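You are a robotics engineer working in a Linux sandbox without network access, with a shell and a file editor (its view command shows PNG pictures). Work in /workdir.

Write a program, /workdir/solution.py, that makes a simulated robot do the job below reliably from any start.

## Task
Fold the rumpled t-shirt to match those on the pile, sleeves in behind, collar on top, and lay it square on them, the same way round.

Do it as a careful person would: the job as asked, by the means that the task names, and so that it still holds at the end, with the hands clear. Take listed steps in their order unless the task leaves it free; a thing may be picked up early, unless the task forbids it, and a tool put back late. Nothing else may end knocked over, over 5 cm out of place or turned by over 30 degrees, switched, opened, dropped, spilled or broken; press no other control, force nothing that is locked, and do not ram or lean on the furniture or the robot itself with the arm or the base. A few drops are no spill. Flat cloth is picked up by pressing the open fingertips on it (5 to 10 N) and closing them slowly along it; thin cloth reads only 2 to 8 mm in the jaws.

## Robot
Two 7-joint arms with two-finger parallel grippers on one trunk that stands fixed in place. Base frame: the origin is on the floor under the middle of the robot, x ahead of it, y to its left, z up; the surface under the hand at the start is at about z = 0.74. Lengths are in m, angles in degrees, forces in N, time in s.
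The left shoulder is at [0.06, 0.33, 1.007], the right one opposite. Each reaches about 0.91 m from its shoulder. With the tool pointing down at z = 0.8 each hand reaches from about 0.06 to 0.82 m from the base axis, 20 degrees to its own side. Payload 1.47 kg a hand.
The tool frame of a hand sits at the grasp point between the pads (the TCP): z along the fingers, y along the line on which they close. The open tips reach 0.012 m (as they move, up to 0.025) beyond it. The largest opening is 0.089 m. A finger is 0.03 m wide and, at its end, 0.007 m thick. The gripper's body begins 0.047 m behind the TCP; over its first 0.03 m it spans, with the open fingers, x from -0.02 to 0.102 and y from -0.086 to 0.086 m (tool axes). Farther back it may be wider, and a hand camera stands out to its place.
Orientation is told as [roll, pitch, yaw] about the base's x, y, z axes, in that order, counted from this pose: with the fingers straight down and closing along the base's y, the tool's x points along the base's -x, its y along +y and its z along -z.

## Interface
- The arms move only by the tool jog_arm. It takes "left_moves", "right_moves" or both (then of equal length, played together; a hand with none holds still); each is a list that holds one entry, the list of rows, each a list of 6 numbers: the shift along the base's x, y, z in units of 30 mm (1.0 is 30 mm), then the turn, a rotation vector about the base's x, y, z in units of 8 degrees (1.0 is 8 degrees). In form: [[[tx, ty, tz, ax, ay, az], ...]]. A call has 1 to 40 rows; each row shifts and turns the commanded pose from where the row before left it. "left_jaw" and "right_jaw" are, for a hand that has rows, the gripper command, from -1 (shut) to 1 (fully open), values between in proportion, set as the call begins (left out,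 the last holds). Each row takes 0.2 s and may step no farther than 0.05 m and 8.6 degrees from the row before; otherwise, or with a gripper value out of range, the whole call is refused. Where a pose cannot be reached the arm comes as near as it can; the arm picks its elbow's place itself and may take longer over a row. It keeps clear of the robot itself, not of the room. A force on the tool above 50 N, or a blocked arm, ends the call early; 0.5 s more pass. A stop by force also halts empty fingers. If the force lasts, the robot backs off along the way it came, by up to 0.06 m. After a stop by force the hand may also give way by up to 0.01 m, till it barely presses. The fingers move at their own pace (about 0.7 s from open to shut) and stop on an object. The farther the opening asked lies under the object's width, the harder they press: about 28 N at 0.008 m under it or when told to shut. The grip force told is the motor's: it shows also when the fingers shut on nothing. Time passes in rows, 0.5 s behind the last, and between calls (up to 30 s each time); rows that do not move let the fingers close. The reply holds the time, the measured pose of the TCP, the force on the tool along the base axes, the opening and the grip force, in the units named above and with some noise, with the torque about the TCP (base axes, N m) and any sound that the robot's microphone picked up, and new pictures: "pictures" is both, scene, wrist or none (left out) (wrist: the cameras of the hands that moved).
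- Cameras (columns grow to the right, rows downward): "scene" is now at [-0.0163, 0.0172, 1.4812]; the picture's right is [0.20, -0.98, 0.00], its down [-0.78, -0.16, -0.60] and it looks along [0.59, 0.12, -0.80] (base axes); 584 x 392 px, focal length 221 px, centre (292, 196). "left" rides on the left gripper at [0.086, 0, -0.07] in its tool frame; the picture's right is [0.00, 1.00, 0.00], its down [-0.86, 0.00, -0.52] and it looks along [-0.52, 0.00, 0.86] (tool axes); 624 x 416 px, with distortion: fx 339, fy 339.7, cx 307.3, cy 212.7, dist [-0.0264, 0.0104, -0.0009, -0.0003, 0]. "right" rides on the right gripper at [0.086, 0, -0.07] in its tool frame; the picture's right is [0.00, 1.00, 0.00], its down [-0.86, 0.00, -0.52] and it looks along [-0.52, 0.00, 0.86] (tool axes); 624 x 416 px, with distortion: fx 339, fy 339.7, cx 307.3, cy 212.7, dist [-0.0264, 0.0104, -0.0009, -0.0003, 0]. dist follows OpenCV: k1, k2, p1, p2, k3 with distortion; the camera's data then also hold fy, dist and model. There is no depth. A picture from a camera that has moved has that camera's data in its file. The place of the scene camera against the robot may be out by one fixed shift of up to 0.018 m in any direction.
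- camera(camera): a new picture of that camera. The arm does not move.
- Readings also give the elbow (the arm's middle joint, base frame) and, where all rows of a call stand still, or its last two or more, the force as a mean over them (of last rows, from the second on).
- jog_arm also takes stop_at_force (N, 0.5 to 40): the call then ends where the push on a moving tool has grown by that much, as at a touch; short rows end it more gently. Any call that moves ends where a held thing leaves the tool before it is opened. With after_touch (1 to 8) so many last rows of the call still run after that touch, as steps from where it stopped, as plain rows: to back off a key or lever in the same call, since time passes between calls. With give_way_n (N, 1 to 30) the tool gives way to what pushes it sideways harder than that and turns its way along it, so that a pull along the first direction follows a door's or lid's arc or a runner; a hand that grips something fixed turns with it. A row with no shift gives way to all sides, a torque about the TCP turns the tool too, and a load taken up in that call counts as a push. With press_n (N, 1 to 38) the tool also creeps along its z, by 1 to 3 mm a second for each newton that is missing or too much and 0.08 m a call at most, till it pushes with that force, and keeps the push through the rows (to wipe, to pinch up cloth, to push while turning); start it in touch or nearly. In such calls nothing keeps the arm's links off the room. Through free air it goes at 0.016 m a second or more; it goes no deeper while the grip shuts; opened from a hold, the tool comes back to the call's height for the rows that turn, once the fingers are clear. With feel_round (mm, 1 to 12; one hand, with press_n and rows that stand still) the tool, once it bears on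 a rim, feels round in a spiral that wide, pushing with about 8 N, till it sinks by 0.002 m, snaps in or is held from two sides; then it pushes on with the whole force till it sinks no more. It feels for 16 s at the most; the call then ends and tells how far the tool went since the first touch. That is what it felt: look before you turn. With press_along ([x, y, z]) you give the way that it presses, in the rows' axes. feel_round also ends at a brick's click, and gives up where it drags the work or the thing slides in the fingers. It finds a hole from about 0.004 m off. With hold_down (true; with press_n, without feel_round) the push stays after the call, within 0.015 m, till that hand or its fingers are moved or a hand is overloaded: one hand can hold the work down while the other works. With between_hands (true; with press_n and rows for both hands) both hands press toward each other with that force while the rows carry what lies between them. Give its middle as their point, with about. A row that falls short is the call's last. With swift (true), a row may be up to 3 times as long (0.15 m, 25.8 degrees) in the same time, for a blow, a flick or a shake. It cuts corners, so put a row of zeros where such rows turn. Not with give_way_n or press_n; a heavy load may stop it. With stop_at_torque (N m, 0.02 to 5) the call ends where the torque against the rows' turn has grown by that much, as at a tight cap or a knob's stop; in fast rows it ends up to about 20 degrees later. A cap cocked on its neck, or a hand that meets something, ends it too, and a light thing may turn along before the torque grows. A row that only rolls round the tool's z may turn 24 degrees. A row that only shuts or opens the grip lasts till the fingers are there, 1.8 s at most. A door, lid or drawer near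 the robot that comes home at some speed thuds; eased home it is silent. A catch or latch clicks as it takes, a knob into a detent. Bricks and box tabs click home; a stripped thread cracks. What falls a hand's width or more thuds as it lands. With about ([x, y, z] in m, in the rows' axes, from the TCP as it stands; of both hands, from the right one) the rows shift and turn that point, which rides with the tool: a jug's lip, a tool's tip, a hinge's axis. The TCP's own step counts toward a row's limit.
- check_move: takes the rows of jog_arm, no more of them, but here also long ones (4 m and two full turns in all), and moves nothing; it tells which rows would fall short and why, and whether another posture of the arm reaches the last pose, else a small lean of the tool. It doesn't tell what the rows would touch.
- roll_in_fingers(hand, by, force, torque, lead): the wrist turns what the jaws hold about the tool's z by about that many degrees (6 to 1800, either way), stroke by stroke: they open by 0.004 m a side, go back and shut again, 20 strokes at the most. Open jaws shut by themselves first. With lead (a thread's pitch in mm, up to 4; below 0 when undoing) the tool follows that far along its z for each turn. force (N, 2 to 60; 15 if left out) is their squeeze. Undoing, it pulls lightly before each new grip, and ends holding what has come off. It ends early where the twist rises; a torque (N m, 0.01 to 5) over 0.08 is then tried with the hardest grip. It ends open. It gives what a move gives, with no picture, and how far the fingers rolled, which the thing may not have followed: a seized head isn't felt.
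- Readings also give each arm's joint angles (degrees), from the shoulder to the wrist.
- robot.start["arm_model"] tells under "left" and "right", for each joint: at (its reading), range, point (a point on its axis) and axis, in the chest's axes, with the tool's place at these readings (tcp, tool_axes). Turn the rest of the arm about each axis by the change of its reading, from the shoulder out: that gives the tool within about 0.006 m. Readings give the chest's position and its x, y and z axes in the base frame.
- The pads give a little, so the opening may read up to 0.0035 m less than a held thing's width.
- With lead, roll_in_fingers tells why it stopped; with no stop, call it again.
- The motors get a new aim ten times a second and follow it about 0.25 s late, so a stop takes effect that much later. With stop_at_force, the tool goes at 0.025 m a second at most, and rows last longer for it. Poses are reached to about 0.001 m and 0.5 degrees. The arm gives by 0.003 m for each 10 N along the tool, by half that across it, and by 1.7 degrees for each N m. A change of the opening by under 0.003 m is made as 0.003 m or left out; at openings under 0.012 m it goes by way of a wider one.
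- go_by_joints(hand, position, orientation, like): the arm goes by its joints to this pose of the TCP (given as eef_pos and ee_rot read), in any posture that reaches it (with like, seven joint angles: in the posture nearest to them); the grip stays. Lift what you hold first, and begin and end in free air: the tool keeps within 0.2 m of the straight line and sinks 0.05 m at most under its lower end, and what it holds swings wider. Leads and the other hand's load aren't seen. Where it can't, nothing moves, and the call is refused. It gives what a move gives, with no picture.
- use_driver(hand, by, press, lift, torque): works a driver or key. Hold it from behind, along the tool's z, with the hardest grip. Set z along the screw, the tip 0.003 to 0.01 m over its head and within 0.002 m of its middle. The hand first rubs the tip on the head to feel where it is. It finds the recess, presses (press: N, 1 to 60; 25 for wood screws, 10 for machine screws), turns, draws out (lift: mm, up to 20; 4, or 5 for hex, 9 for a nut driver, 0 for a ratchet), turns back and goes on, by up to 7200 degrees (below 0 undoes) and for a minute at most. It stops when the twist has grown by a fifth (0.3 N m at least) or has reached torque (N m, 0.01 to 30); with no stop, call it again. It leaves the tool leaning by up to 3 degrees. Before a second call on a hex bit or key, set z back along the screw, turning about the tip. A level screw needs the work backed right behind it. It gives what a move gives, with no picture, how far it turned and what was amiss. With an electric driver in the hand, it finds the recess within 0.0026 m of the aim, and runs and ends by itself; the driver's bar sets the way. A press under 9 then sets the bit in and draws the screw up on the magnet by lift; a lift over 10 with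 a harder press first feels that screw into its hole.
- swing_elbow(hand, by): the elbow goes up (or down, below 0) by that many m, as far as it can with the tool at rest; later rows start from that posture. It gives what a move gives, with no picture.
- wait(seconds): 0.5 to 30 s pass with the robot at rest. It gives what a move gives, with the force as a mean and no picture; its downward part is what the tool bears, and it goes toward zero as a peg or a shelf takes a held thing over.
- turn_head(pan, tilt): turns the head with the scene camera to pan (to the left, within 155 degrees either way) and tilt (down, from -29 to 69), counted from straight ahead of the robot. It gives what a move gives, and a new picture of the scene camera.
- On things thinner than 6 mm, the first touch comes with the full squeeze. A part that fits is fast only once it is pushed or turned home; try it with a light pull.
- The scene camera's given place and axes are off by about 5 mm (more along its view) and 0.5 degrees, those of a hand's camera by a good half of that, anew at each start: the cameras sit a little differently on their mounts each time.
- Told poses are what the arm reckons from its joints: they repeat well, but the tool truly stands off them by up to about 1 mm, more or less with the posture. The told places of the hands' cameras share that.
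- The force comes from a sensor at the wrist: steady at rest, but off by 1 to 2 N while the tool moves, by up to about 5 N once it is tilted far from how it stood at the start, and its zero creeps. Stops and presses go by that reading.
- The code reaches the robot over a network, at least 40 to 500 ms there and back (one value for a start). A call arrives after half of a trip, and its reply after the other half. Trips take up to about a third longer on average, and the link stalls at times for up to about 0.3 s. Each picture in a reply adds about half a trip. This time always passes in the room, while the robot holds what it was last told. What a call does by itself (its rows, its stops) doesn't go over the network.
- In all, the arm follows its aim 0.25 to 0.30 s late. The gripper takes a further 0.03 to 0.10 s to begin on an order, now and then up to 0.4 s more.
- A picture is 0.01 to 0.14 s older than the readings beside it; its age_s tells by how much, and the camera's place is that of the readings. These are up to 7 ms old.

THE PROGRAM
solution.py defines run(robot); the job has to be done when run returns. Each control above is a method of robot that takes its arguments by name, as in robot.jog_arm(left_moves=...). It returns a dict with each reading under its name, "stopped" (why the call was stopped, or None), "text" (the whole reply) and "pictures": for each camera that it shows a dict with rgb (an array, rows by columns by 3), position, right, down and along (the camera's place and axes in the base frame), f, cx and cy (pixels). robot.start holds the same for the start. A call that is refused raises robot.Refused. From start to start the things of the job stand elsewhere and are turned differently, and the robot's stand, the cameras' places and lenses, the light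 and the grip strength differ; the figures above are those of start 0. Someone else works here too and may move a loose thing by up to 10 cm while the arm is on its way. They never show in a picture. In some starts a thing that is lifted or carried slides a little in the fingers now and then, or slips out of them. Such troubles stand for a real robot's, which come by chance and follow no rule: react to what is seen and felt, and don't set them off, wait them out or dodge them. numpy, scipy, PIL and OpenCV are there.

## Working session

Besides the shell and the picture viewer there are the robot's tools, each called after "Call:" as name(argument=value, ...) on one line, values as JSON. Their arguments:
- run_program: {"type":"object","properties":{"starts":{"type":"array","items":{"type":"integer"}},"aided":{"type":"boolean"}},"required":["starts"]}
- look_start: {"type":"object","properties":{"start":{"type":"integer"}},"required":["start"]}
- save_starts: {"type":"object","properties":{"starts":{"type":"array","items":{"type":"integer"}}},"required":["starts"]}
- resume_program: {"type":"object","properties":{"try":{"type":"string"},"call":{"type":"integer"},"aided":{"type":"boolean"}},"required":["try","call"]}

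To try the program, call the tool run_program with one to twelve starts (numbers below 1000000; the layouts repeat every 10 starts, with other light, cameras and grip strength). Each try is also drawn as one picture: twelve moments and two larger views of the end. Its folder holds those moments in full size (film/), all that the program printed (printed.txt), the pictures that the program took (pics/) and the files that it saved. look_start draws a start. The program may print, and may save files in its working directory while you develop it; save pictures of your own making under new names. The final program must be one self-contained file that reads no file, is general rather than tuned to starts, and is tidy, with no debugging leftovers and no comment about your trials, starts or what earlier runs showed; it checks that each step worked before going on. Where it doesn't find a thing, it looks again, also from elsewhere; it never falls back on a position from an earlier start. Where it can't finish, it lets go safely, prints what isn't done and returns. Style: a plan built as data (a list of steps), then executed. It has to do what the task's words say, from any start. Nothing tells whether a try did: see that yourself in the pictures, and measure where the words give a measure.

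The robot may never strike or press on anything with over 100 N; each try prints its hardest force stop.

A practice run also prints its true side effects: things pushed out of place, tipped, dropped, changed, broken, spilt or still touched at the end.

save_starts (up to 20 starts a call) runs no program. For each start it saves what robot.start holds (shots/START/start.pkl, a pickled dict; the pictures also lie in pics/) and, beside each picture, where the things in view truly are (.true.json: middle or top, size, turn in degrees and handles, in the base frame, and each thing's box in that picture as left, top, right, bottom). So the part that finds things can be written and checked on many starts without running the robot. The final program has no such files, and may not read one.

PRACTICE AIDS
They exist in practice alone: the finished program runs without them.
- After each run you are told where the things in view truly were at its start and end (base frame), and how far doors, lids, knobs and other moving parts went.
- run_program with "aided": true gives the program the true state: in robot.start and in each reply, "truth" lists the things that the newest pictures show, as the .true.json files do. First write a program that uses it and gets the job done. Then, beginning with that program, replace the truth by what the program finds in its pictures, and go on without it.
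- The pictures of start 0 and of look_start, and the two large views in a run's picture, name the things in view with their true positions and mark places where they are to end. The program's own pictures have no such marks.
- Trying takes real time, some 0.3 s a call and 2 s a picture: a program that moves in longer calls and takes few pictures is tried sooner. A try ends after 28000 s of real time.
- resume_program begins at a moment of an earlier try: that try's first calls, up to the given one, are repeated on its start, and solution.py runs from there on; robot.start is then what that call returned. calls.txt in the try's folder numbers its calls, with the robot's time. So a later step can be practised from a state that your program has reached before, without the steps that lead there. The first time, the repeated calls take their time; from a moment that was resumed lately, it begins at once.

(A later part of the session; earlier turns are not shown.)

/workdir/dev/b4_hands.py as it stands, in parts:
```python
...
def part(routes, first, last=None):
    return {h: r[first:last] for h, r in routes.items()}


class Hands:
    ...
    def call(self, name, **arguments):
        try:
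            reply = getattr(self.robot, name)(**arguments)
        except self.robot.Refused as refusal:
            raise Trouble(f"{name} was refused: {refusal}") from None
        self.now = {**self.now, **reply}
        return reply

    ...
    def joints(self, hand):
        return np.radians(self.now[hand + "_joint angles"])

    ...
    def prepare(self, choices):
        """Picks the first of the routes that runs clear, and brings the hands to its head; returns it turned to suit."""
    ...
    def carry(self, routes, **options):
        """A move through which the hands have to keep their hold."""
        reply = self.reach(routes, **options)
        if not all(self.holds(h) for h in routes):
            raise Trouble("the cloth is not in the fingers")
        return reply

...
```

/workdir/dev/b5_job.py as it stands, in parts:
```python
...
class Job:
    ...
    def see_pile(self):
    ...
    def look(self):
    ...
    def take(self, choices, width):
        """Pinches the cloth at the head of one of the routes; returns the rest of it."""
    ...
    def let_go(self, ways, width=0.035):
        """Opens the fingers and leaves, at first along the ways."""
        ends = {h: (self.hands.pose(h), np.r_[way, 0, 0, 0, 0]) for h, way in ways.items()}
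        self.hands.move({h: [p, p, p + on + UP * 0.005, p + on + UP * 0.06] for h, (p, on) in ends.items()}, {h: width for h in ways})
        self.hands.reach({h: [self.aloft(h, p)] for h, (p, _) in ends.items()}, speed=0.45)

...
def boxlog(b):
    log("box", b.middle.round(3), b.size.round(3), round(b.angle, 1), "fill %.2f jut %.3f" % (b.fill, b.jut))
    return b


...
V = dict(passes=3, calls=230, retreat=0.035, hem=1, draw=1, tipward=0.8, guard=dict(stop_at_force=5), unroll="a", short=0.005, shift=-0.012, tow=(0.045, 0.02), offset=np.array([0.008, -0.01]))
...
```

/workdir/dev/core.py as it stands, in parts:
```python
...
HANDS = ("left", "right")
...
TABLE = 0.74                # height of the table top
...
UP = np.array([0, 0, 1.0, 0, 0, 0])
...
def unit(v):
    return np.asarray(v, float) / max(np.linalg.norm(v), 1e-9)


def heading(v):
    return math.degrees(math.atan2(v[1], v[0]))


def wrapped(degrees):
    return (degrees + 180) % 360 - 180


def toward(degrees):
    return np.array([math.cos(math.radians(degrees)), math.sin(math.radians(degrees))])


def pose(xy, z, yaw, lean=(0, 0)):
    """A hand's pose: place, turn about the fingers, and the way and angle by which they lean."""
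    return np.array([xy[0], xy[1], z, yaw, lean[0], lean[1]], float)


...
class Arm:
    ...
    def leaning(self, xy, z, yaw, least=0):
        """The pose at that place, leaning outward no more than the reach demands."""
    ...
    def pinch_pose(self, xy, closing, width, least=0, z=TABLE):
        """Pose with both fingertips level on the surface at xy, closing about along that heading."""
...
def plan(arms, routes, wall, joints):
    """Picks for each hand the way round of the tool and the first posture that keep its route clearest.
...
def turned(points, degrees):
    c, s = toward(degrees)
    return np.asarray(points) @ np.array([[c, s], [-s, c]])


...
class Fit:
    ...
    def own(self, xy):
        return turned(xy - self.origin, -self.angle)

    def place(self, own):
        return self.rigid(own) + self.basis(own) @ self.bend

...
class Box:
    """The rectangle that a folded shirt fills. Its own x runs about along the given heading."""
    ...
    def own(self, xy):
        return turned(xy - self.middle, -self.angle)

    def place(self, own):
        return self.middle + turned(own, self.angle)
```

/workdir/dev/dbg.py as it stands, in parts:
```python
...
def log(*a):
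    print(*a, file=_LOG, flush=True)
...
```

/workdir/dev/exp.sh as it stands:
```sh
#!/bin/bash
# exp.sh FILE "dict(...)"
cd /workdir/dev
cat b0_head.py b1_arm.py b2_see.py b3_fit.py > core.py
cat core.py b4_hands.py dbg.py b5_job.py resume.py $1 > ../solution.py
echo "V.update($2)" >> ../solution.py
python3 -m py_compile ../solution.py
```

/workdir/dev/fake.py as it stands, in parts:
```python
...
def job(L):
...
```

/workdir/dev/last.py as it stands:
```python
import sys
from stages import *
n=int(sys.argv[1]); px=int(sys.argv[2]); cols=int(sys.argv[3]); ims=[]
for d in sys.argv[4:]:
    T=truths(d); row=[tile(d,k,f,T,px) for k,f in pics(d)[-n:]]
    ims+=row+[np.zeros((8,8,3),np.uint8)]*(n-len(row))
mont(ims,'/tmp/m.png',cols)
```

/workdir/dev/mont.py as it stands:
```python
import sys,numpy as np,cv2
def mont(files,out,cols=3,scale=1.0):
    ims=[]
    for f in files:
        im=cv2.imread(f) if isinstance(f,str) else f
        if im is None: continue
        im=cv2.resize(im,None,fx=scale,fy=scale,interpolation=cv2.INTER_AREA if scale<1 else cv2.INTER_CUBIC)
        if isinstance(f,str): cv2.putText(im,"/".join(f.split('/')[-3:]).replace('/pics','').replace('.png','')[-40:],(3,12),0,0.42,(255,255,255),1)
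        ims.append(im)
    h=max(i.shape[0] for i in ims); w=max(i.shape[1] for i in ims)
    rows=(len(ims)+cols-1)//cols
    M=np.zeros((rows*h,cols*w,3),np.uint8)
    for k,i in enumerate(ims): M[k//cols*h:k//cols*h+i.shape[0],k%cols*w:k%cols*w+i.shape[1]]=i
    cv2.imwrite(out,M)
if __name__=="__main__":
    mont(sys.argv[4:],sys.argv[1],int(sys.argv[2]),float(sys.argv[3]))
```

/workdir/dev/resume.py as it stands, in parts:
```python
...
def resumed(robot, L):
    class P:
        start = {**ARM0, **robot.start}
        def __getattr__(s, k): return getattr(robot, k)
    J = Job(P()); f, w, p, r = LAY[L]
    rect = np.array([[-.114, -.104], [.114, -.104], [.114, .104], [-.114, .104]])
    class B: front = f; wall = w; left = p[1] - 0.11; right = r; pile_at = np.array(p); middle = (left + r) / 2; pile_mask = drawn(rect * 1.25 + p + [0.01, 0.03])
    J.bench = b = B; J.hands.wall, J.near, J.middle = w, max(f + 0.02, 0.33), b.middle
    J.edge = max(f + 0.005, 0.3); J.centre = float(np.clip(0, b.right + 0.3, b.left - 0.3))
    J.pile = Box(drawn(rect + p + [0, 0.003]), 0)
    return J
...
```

View /tmp/m.png

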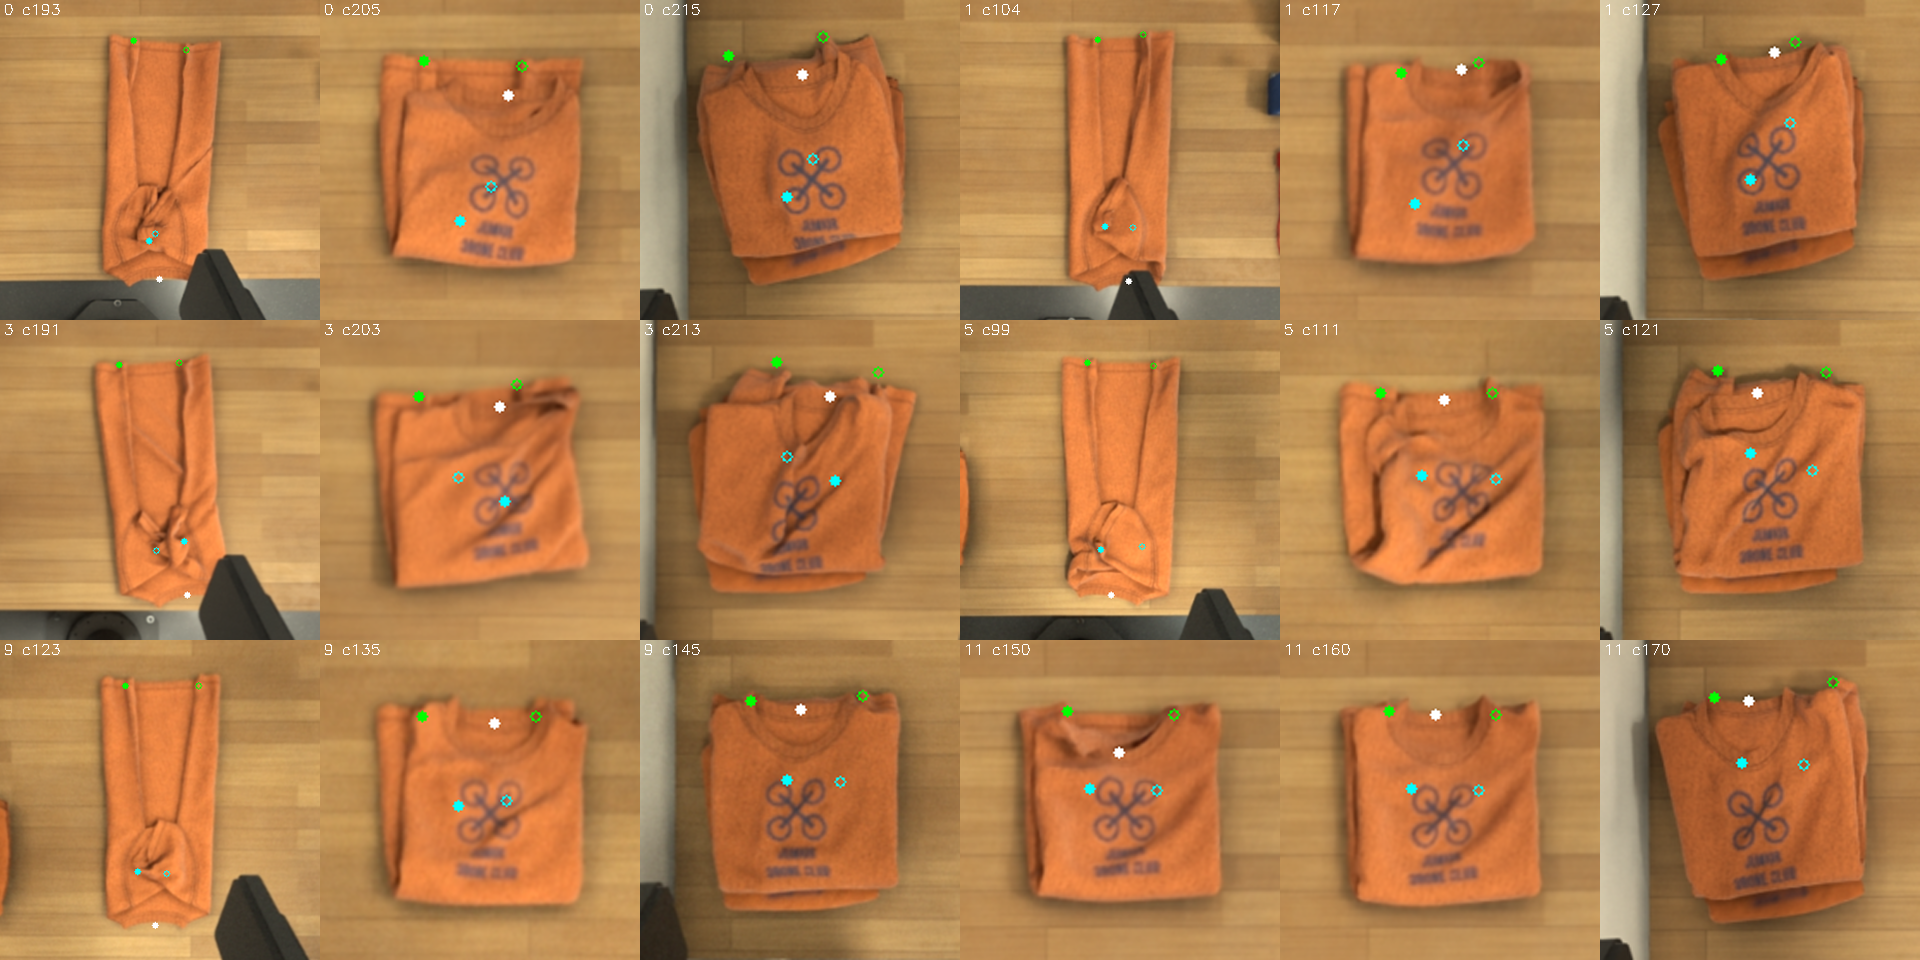

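```bash
cd /workdir/dev; sed -n '185,275p;330,356p' old_b5_008.py | cut -c1-200; python3 last.py 3 200 9 ../runs/008_start{0,1,2,3,4,5,6,7,8,9,11,15}
```

```text
    def fold_up(self, box, width, inset):
        half = box.size / 2
        grips = {h: self.edge_grip(box.place([-half[0], SIDE[h] * (half[1] - 0.025)]), -toward(box.angle), inset) for h in HANDS}
        self.fold_over(grips, box.angle, {h: box.place([half[0] - 0.04, SIDE[h] * (half[1] - 0.02)]) for h in HANDS}, width)

    def flip(self, box):
        half, routes = box.size / 2, {}
        hang = box.size[0] - 0.01
        for h, arm in self.arm.items():
            y = SIDE[h] * (half[1] - 0.025)
            grip = arm.pinch_pose(box.place([-half[0] + 0.014, y]), box.angle, 0.045)
            routes[h] = [grip] + [arm.leaning(box.place([-half[0] + 0.014 + f * hang, y]), TABLE + 0.02 + up * hang, grip[3]) for f, up in ((0.05, 0.35), (0.2, 0.75), (0.3, 1.1))]
            routes[h] += [arm.leaning((self.near + 0.04 + f * hang, self.centre + y), TABLE + 0.012 + up * hang, grip[3] - box.angle) for f, up in ((0, 1.1), (0.15, 0.92), (0.65, 0.62), (0.95, 0.28), 
        routes = self.take(routes, 0.045)
        self.hands.carry(part(routes, 0, 4), speed=0.16, pictures="scene")
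        self.hands.carry(part(routes, 4), speed=0.16)
        self.let_go(routes, (0.02, 0))

    def u_turn(self, box, pile):
        arm = self.arm["left"]
        start = box.place([box.size[0] / 2 - 0.014, 0])
        grip = arm.pinch_pose(start, box.angle, 0.045)
        px, py = pile.middle
        way = [((start[0] + 0.02, start[1] + 0.01), 0.1, 5), ((max(px + 0.1, start[0]), start[1] + 0.12), 0.14, 55), ((px + 0.14, py - 0.12), 0.16, 88), ((px + 0.14, py + 0.04), 0.18, 95),
               ((px + 0.05, py + 0.06), 0.18, 135), ((px - 0.03, py + 0.02), 0.14, 170), ((px - 0.09, py), 0.1, 180), ((px - 0.105, py), 0.078, 180)]
        routes = self.take({"left": [grip] + [arm.leaning(xy, TABLE + z, grip[3] - box.angle + a) for xy, z, a in way]}, 0.045)
        self.hands.carry(part(routes, 0, 4), speed=0.14, pictures="scene")
        self.hands.carry(part(routes, 4), speed=0.12, pictures="scene")
        self.let_go(routes, (-0.015, 0))

    def twist(self, box, goal, turn):
        arm = self.arm["left"]
        first, last = arm.leaning(box.middle, TABLE + 0.03, box.angle), arm.leaning(goal, TABLE + 0.03, box.angle + turn)
        routes = self.hands.prepare(self.whole({"left": [first, last]}))
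        self.hands.reach(part(routes, 0, 3), {"left": JAW_SPAN})
        self.hands.stay(["left"], 5, press_n=V["press"], press_along=[0, 0, -1])
        goal = routes["left"][3].copy()
        goal[2] = self.hands.pose("left")[2]
        self.hands.move({"left": [goal]}, speed=0.1, press_n=V["press"], press_along=[0, 0, -1], pictures="scene")
        self.hands.reach(part(routes, 4))

    def side_drag(self, box, pile):
        arm = self.arm["left"]
        start = box.place([0, box.size[1] / 2 - 0.014])
        grip = arm.pinch_pose(start, box.angle + 90, 0.05)
        end, yaw = pile.place([0, pile.size[1] / 2 - 0.012]), grip[3] + pile.angle - box.angle
        route = [grip] + [pose(start + (end - start) * f, TABLE + z, yaw, (0, lean)) for f, z, lean in ((0, 0.07, 0), (0.12, 0.115, 0), (0.85, 0.115, 20), (1, 0.08, 22))]
        routes = self.take({"left": route}, 0.05)
        self.hands.carry(part(routes, 0, 3), speed=0.1, pictures="scene")
        self.hands.carry(part(routes, 3), speed=0.1)
        self.let_go(routes, (0, 0), 0.035)

    def side_flip(self, box, pile):
        arm, width = self.arm["left"], box.size[1]
        hang = width - 0.01
        grip = arm.pinch_pose(box.place([0, -width / 2 + 0.014]), box.angle + 90, 0.05)
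        yaw = grip[3] + pile.angle - box.angle
        route = [grip] + [arm.leaning(box.place([0, -width / 2 + 0.014 + f * hang]), TABLE + 0.02 + up * hang, grip[3]) for f, up in ((0.1, 0.35), (0.4, 0.75), (0.9, 1.0), (1.1, 1.25))]
        end = pile.size[1] / 2 - 0.012
        route += [pose(pile.place([0, end - f * hang]), TABLE + 0.053 + up * hang, yaw, (0, lean)) for f, up, lean in ((1, 1.05, 0), (0.85, 0.92, 0), (0.4, 0.62, 10), (0.12, 0.3, 20), (0, 0.12, 22))]
        routes = self.take({"left": route}, 0.05)
        self.hands.carry(part(routes, 0, 5), speed=0.2, pictures="scene")
        self.hands.carry(part(routes, 5), speed=0.16)
        self.let_go(routes, (0, 0), 0.035)

    def see_pile(self):
        at, arm = self.bench.pile_at, self.arm["left"]
        p = pose((max(at[0] - 0.1, 0.36), at[1] - 0.06), 1.12, 180, (30, 6))
        p = self.hands.prepare({"left": [p, p + UP * 0.01]})["left"][0]
        picture = self.hands.reach({"left": [p]}, {"left": JAW_SPAN}, rest=2, pictures="wrist")["pictures"]["left"]
        view = View(picture, TABLE + 0.03)
        mask = min(blobs(view.cloth, 0.02), key=lambda m: np.linalg.norm(GRID[m].mean(0) - at))
        box = Box(mask, 0)
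        log("pile", box.middle, box.size, box.angle, box.jut, "print", GRID[mask & view.print].mean(0) if (mask & view.print).any() else None)
        return box

    def transfer(self, box, pile):
        arm, length, top = self.arm["left"], box.size[0], TABLE + 0.041
        grip = arm.pinch_pose(box.place([-length / 2 + 0.014, 0]), box.angle, 0.05)
        yaw = grip[3] + 180 + pile.angle - box.angle
        hang = length - 0.01
        route = [grip] + [arm.leaning(box.place([-length / 2 + 0.018 + f * hang, 0]), TABLE + 0.02 + up * hang, grip[3]) for f, up in ((0.1, 0.35), (0.4, 0.75), (0.8, 1.05), (0.8, 1.35))]
        end = -pile.size[0] / 2 + 0.015
        route += [arm.leaning(pile.place([end + f * hang, 0]), top + 0.012 + up * hang, yaw) for f, up in ((1, 1.2), (1, 1.03), (0.85, 0.92), (0.4, 0.62), (0.12, 0.28), (0, 0.08))]
        routes = self.take({"left": route}, 0.05)
        self.hands.carry(part(routes, 0, 4), speed=0.16, pictures="scene")
        self.hands.carry(part(routes, 4, 5), speed=0.2, pictures="scene")
        self.hands.carry(part(routes, 5), speed=0.12, pictures="scene")
        self.let_go(routes, -toward(pile.angle) * 0.01, 0.05)


    W = 0.215
    pinched(J, J.fold_side, fit, 1, W / 2 + 0.008)
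    J.look()
    fit = fitlog(Fit(J.mask, fit.angle, left=W / 2))
    pinched(J, J.fold_side, fit, -1, -W / 2 - 0.008)
    J.look()
    box = boxlog(Box(J.mask, fit.angle))
    pinched(J, J.fold_up, box)
    J.look()
    box = boxlog(Box(J.mask, box.angle))
    if V["way"] == 0:
        J.transfer(box, pile)
    elif V["way"] == 1:
        J.side_flip(box, pile)
    else:
        J.flip(box)
        J.look()
        box = boxlog(Box(J.mask, 0))
        if V["way"] == 2:
            J.u_turn(box, pile)
        else:
            J.twist(box, pile.middle - [0, 0.29], 180)
            J.look()
            J.side_drag(boxlog(Box(J.mask, 0)), pile)
    J.see_pile()
```

View /tmp/m.png

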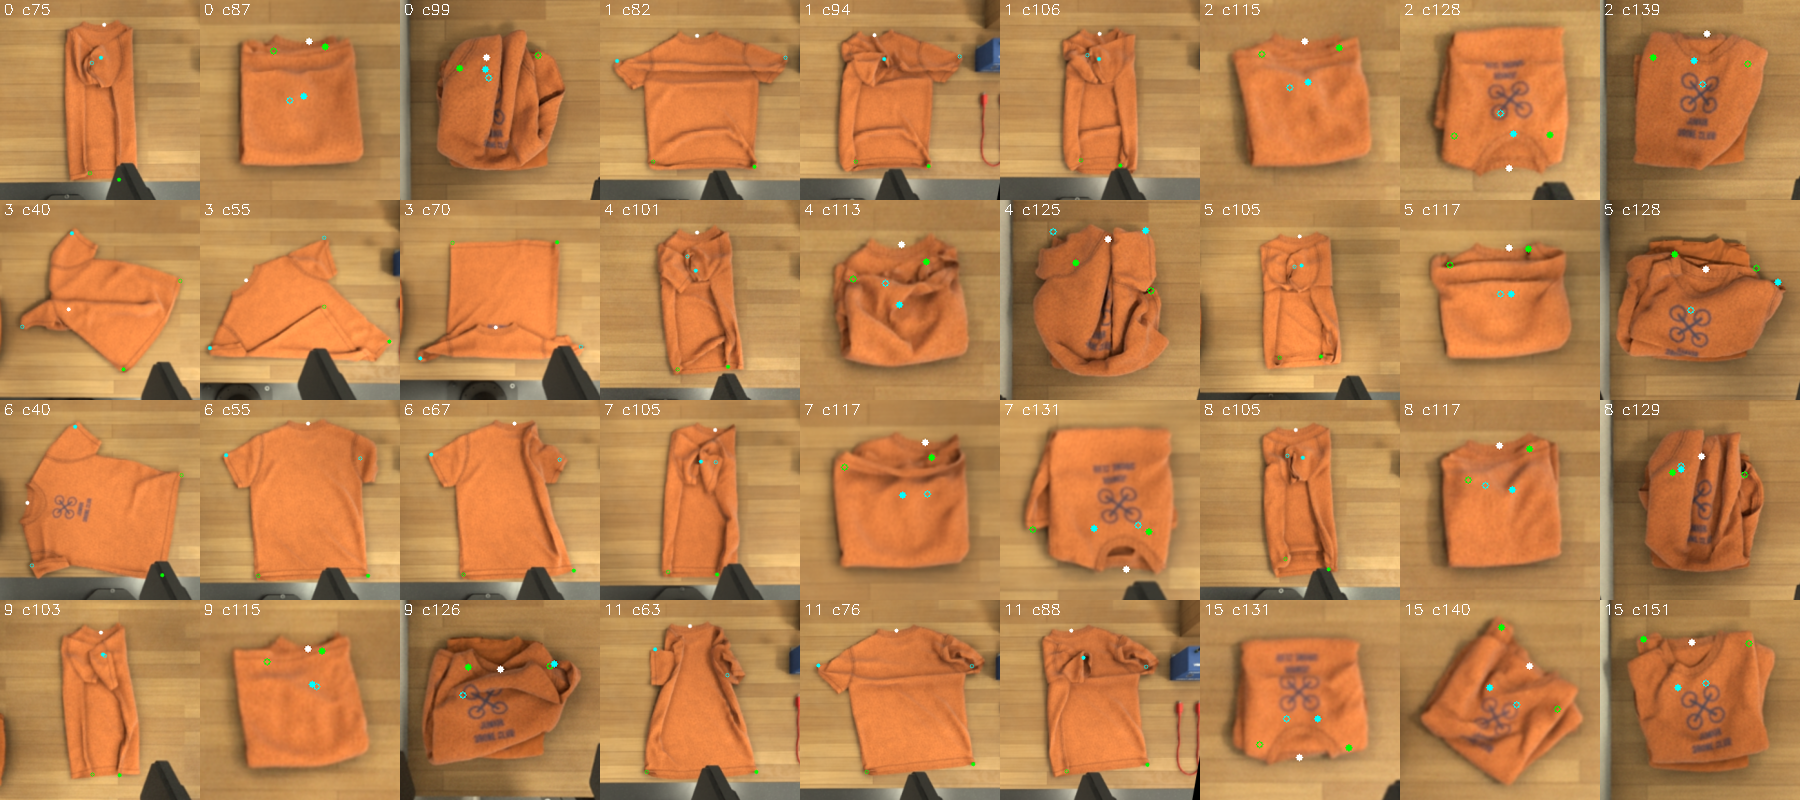

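```bash
cd /workdir/dev; cat > towall.py <<'EOF'
import sys,ast,glob,re,numpy as np
for d in sorted(glob.glob('../runs/*')):
    if int(d[8:11])<int(sys.argv[1]): continue
    P=[];R=None;v='';ts=[];T=None
    for l in open(d+'/log.txt',errors='replace'):
        if l.startswith('variant'): v=l
        if l.startswith('tow '): R=np.array(ast.literal_eval(l[4:])); ts=[]
        if l[:1].isdigit() and R is not None:
            m=re.search(r' t (\S+) .*?\|l (\[.*?\])',l); ts.append((float(m[1]),np.array(ast.literal_eval(m[2]))))
        if l.startswith('   truth'): T=ast.literal_eval(l[9:])
        if l.startswith('   piletruth'):
            p=ast.literal_eval(l[13:])
            if p['centre'][2]>0.765: P.append(p)
            else: B=np.array(p['centre'][:2])-[0.009,0.005]
    if R is None or not P or np.linalg.norm(np.array(T['centre'][:2])-B)>0.15: continue
    i=np.argmax(R[:,1]>B[1]-0.107); f=(B[1]-0.107-R[i-1,1])/(R[i,1]-R[i-1,1]); c=R[i-1]+(R[i]-R[i-1])*f
    dur=sum(b[0]-a[0] for a,b in zip(ts,ts[1:]) if b[1][2]<0.95 and a[1][2]<0.95 and np.linalg.norm(a[1]-b[1])>0.07)
    print(d[8:],'moved',((np.array(P[-1]['centre'][:2])-B)*1000).round(),P[-1]['yaw']+89,'| climb x%+d z%d head %d max z%d dur %.1f'%((c[0]-B[0])*1000,(c[2]-.74)*1000,np.degrees(np.arctan2(*(R[i,1::-1]-R[i-1,1::-1]))),(R[:,2].max()-.74)*1000,dur),re.findall(r"'(?:ray|speed|skip|closing|tilt|push)': [\d.]+",v),'top',round((T['top_z']-.781)*1000))
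EOF
python3 towall.py 9 | tr -d "'"; python3 zoom.py 300 6 0.19 0.755 {016,017,018,019,020,022}_start5:-1 009_start{0,2,4,8}:-1 010_start{8,0}:-1
```

```text
010_start0 moved [-13.  16.] 9.0 | climb x+122 z109 head 96 max z109 dur 9.7 ["ray: 139"] top 35
010_start1 moved [-15.  19.] 11.0 | climb x+117 z109 head 94 max z109 dur 10.6 ["ray: 139"] top 42
010_start15 moved [-10.  13.] 6.0 | climb x+109 z149 head 86 max z150 dur 10.0 ["ray: 139"] top 40
010_start4 moved [-15.  16.] 9.0 | climb x+126 z146 head 99 max z150 dur 9.7 ["ray: 139"] top 48
010_start6 moved [-11.  13.] 6.0 | climb x+122 z108 head 97 max z109 dur 10.1 ["ray: 139"] top 52
010_start7 moved [-6. 10.] 5.0 | climb x+118 z108 head 95 max z109 dur 9.4 ["ray: 139"] top 43
010_start8 moved [-7. 11.] 6.0 | climb x+127 z126 head 92 max z130 dur 10.7 ["ray: 139"] top 38
011_start0 moved [-3.  7.] 3.0 | climb x+127 z109 head 96 max z109 dur 7.6 ["ray: 139", "skip: 1"] top 42
011_start10 moved [-31.  41.] 17.0 | climb x+119 z189 head 85 max z190 dur 7.6 ["ray: 139", "skip: 1"] top 43
015_start5 moved [-5.  8.] 4.0 | climb x+96 z109 head 80 max z109 dur 5.7 ["ray: 139", "speed: 0.12"] top 35
016_start5 moved [-1.  2.] 1.0 | climb x+95 z109 head 88 max z109 dur 2.9 ["ray: 139", "speed: 0.6"] top 34
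017_start5 moved [-5. 12.] 6.0 | climb x+96 z170 head 83 max z170 dur 4.9 ["ray: 139", "speed: 0.3"] top 42
018_start5 moved [-12.  17.] 6.0 | climb x+103 z106 head 92 max z109 dur 2.5 ["ray: 125", "speed: 0.6", "closing: 95", "tilt: 6"] top 38
019_start5 moved [-12.  18.] 10.0 | climb x+97 z109 head 89 max z109 dur 2.7 ["ray: 132", "speed: 0.6", "closing: 105", "tilt: 6"] top 39
020_start5 moved [0. 2.] 1.0 | climb x+95 z94 head 87 max z94 dur 3.1 ["ray: 139", "speed: 0.6", "closing: 139", "tilt: 6"] top 38
022_start5 moved [-1.  6.] 3.0 | climb x+95 z99 head 88 max z99 dur 2.9 ["ray: 139", "speed: 0.6", "closing: 139", "tilt: 5", "push: 0.025"] top 33
023_start5 moved [-41.  49.] 9.0 | climb x+67 z84 head 91 max z84 dur 2.8 ["ray: 139", "speed: 0.6", "closing: 139", "tilt: 5", "push: 0"] top 30
024_start0 moved [-17.  29.] 16.0 | climb x+122 z111 head 83 max z114 dur 3.0 [] top 35
024_start1 moved [-18.  30.] 13.0 | climb x+125 z114 head 102 max z114 dur 2.8 [] top 38
024_start11 moved [-11.  20.] 11.0 | climb x+120 z114 head 102 max z114 dur 2.6 [] top 48
024_start3 moved [-7. 15.] 5.0 | climb x+108 z112 head 89 max z114 dur 2.7 [] top 45
024_start5 moved [-6. 11.] 5.0 | climb x+106 z114 head 95 max z114 dur 2.8 [] top 45
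024_start9 moved [-12.  21.] 5.0 | climb x+114 z114 head 106 max z114 dur 2.4 [] top 37
```

View /tmp/m.png

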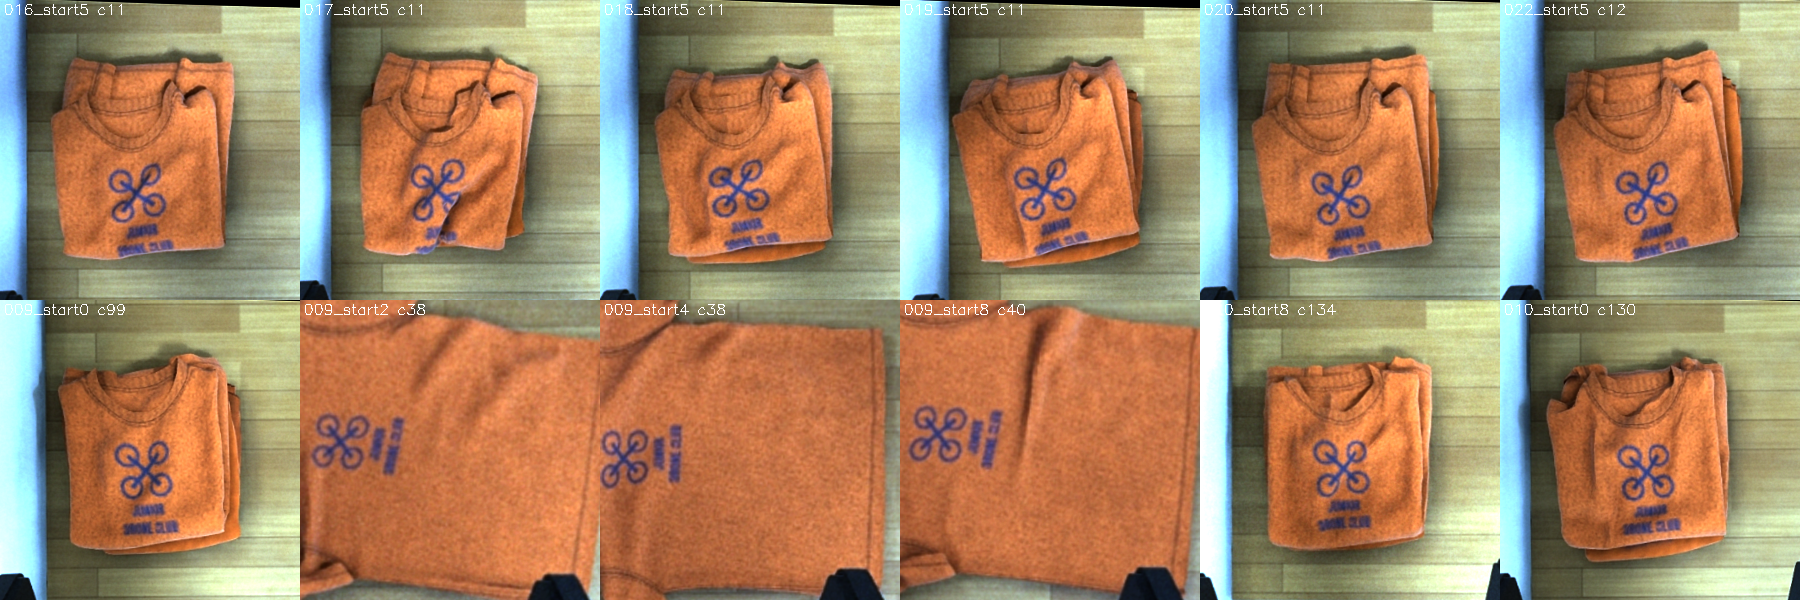

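```bash
cd /workdir/dev; python3 - <<'EOF'
s=open('resume.py').read()
s=s.replace("J.edge = max(f + 0.005, 0.3); J.centre","J.width = 0.216; J.centre")
open('resume.py','w').write(s)
EOF
cat > x_tow.py <<'EOF'

def tow(self):
    box, pile, arm, ray = self.box, self.pile, self.arm["left"], V["ray"]
    out = toward(box.angle + ray)
    corner = box.edge[np.argmax((box.edge - box.middle) @ out - 3 * np.abs((box.edge - box.middle) @ turned(out, 90)))]
    start = corner - out * V["tow"][1]
    grip, lever = arm.pinch_pose(start, heading(out), V["tow"][0]) + UP * 0.006, np.linalg.norm(start - box.middle)
    back = 0.009 / lever
    ways = np.array([out, toward(pile.angle + ray)])
    ends = box.middle - ways[0] * back, pile.place(box.own(start) + V["offset"]) - ways[1] * (back + lever)
    route = [grip]
    if V["path"]:
        rear, last = ends[0], start
        for xy, z in [(start, 0.05)] + [(pile.place([x, y]), z) for x, y, z in V["path"]] + [(pile.place(box.own(start) + V["offset"]), V["end"])]:
            for f in np.linspace(0, 1, 30):
                at = last + (xy - last) * f
                rear = at - unit(at - rear) * (back + lever)
            last = xy
            lean = np.interp(self.hands.wall - xy[1], [0.09, 0.25], [22, 0])
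            route.append(arm.leaning(xy, TABLE + z, grip[3] + wrapped(heading(xy - rear) - heading(out))) + [0, 0, 0, 0, 0, lean])
    else:
        curve = CubicHermiteSpline([0, 1], ends, ways * np.linalg.norm(ends[1] - ends[0]) * np.array(V["tangent"])[:, None])
        t = np.linspace(0, 1, V["n"] + 1)
        for rear, way in zip(curve(t), curve(t, 1)):
            xy = rear + unit(way) * (back + lever)
            gap = np.max(np.abs(pile.own(xy)) - pile.size / 2)
            z = min(np.interp(gap, [0.05, 0.13], [V["high"], 0.05]), 0.08 + 2.5 * np.linalg.norm(rear - ends[1]))
            lean = np.interp(self.hands.wall - xy[1], [0.09, 0.25], [22, 0])
            route.append(arm.leaning(xy, TABLE + z, grip[3] + wrapped(heading(way) - heading(out))) + [0, 0, 0, 0, 0, lean])
    log("tow", np.round(route, 3)[:, :4].tolist())
    if V["watch"]:
        p = pose((0.42, 0.22), 1.15, 240, toward(55) * 55)
        self.hands.prepare([{"right": [p, p + UP * 0.01]}])
    routes = self.take([{"left": route}], V["tow"][0])
    if V["watch"]:
        self.hands.carry(part(routes, 0, V["watch"]), speed=V["speed"])
        for i in range(V["watch"], len(route) - 1):
            self.hands.carry(part(routes, i, i + 1), speed=V["speed"])
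            self.hands.call("camera", camera="right")
    else:
        self.hands.carry(routes, speed=V["speed"])
    self.let_go({"left": (0, 0)})

def experiment(robot):
    J = resumed(robot, V["L"])
    J.look()
    J.box = boxlog(Box(J.mask, 0))
    tow(J)
    J.see_pile()
V.update(L=1, ray=139, n=6, tangent=(1, 1), high=0.115, speed=0.6, watch=0, path=None, end=0.08, offset=np.array([0.0, -0.005]))
EOF
./exp.sh x_tow.py "watch=3,n=12,speed=0.24"; grep -n "^11[5-8] " ../runs/024_start1/calls.txt | cut -c1-150; python3 - <<'EOF'
from fake import *
J=job(1)
for xy,z,l in (((0.42,0.22),1.15,55),((0.35,0.2),1.1,60),((0.3,0.25),1.05,65)):
    p=pose(xy,z,240,toward(55)*l); print(plan(J.arm,{'right':[p,p+UP*0.01]},0.79,{h:J.hands.joints(h) for h in HANDS}))
EOF
```

```text
115:115 298.8 s go_by_joints
116:116 300.9 s go_by_joints
117:117 303.2 s jog_arm
118:118 306.1 s go_by_joints
(np.float64(0.0), {'right': (np.int64(0), array([ 0.97222934,  0.05068991,  0.01444714,  1.93527344, -0.11485381,
        0.19719753,  0.04010205]))})
(np.float64(0.0), {'right': (np.int64(0), array([-0.0701817 , -0.15839998,  1.0967433 ,  2.27897322, -0.15783713,
       -0.1100819 ,  0.22224422]))})
(np.float64(0.0), {'right': (np.int64(180), array([ 1.30515095,  0.08649897, -0.17695798,  2.00627586, -2.05016258,
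        0.16526394, -1.08727702]))})
```

Call:
resume_program(try="024_start1", call=117, aided=true)

```text
start 1: the program ran to its end; ended at 346 s after 34 calls; force stops 0; side effects: none; picture: runs/025_start1/film.png
truly, at the start (base frame, m): rumpled orange t-shirt middle [0.662, 0.251, 0.766], its own corners (two of the hem, then the upper outer ends) [[0.611, 0.22, 0.746], [0.63, 0.27, 0.742], [0.677, 0.22, 0.741], [0.637, 0.395, 0.747]], the middle of its top edge [0.695, 0.295, 0.742], 20% lying open
truly, at the end (base frame, m): rumpled orange t-shirt middle [0.61, 0.627, 0.794], its own corners (two of the hem, then the upper outer ends) [[0.715, 0.688, 0.78], [0.74, 0.601, 0.769], [0.572, 0.647, 0.787], [0.642, 0.606, 0.803]], the middle of its top edge [0.725, 0.626, 0.784], 26% lying open; folded orange t-shirt middle [0.593, 0.626, 0.771], turned -80.0 degrees; folded orange t-shirt middle [0.612, 0.615, 0.75], turned -91.0 degrees
```

```bash
cd /workdir/dev; cat > watch.py <<'EOF'
import sys,glob,re,ast,numpy as np,cv2
from mont import mont
d='../runs/'+sys.argv[1]; n=0; lab={}
for l in open(d+'/log.txt'):
    if l[:1].isdigit(): n=int(l.split()[0]); h=re.search(r'\|l (\[.*?\])',l)[1]
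    if l.startswith('   piletruth'):
        p=ast.literal_eval(l[13:])
        if p['centre'][2]>0.765: lab[n]='%s %s %s'%(h,p['centre'][:2],p['yaw']); print(n,lab[n])
ims=[]
for f in sorted(glob.glob(d+'/c*_right.png'))[1:]:
    im=cv2.imread(f)[20:300,110:560]; im=np.clip(im*(130/im.mean()),0,255).astype(np.uint8).copy(); cv2.putText(im,f[-13:-10],(3,14),0,0.5,(0,255,255),1); ims.append(im)
mont(ims,'/tmp/m.png',4)
EOF
python3 watch.py 025_start1
```

```text
12 [0.716, 0.3291, 0.7901] [0.604, 0.607] -89.0
14 [0.7264, 0.3829, 0.7946] [0.604, 0.607] -89.0
16 [0.7323, 0.4332, 0.8367] [0.604, 0.607] -89.0
18 [0.732, 0.4858, 0.8551] [0.604, 0.607] -89.0
20 [0.7251, 0.5367, 0.8548] [0.604, 0.607] -89.0
22 [0.7087, 0.5854, 0.8557] [0.604, 0.608] -89.0
24 [0.6798, 0.631, 0.855] [0.6, 0.616] -85.0
26 [0.6368, 0.6649, 0.8549] [0.594, 0.625] -81.0
28 [0.5788, 0.6855, 0.8549] [0.593, 0.626] -80.0
30 [0.5128, 0.686, 0.8206] [0.593, 0.626] -80.0
34 [0.5043, 0.5473, 1.1208] [0.593, 0.626] -80.0
```

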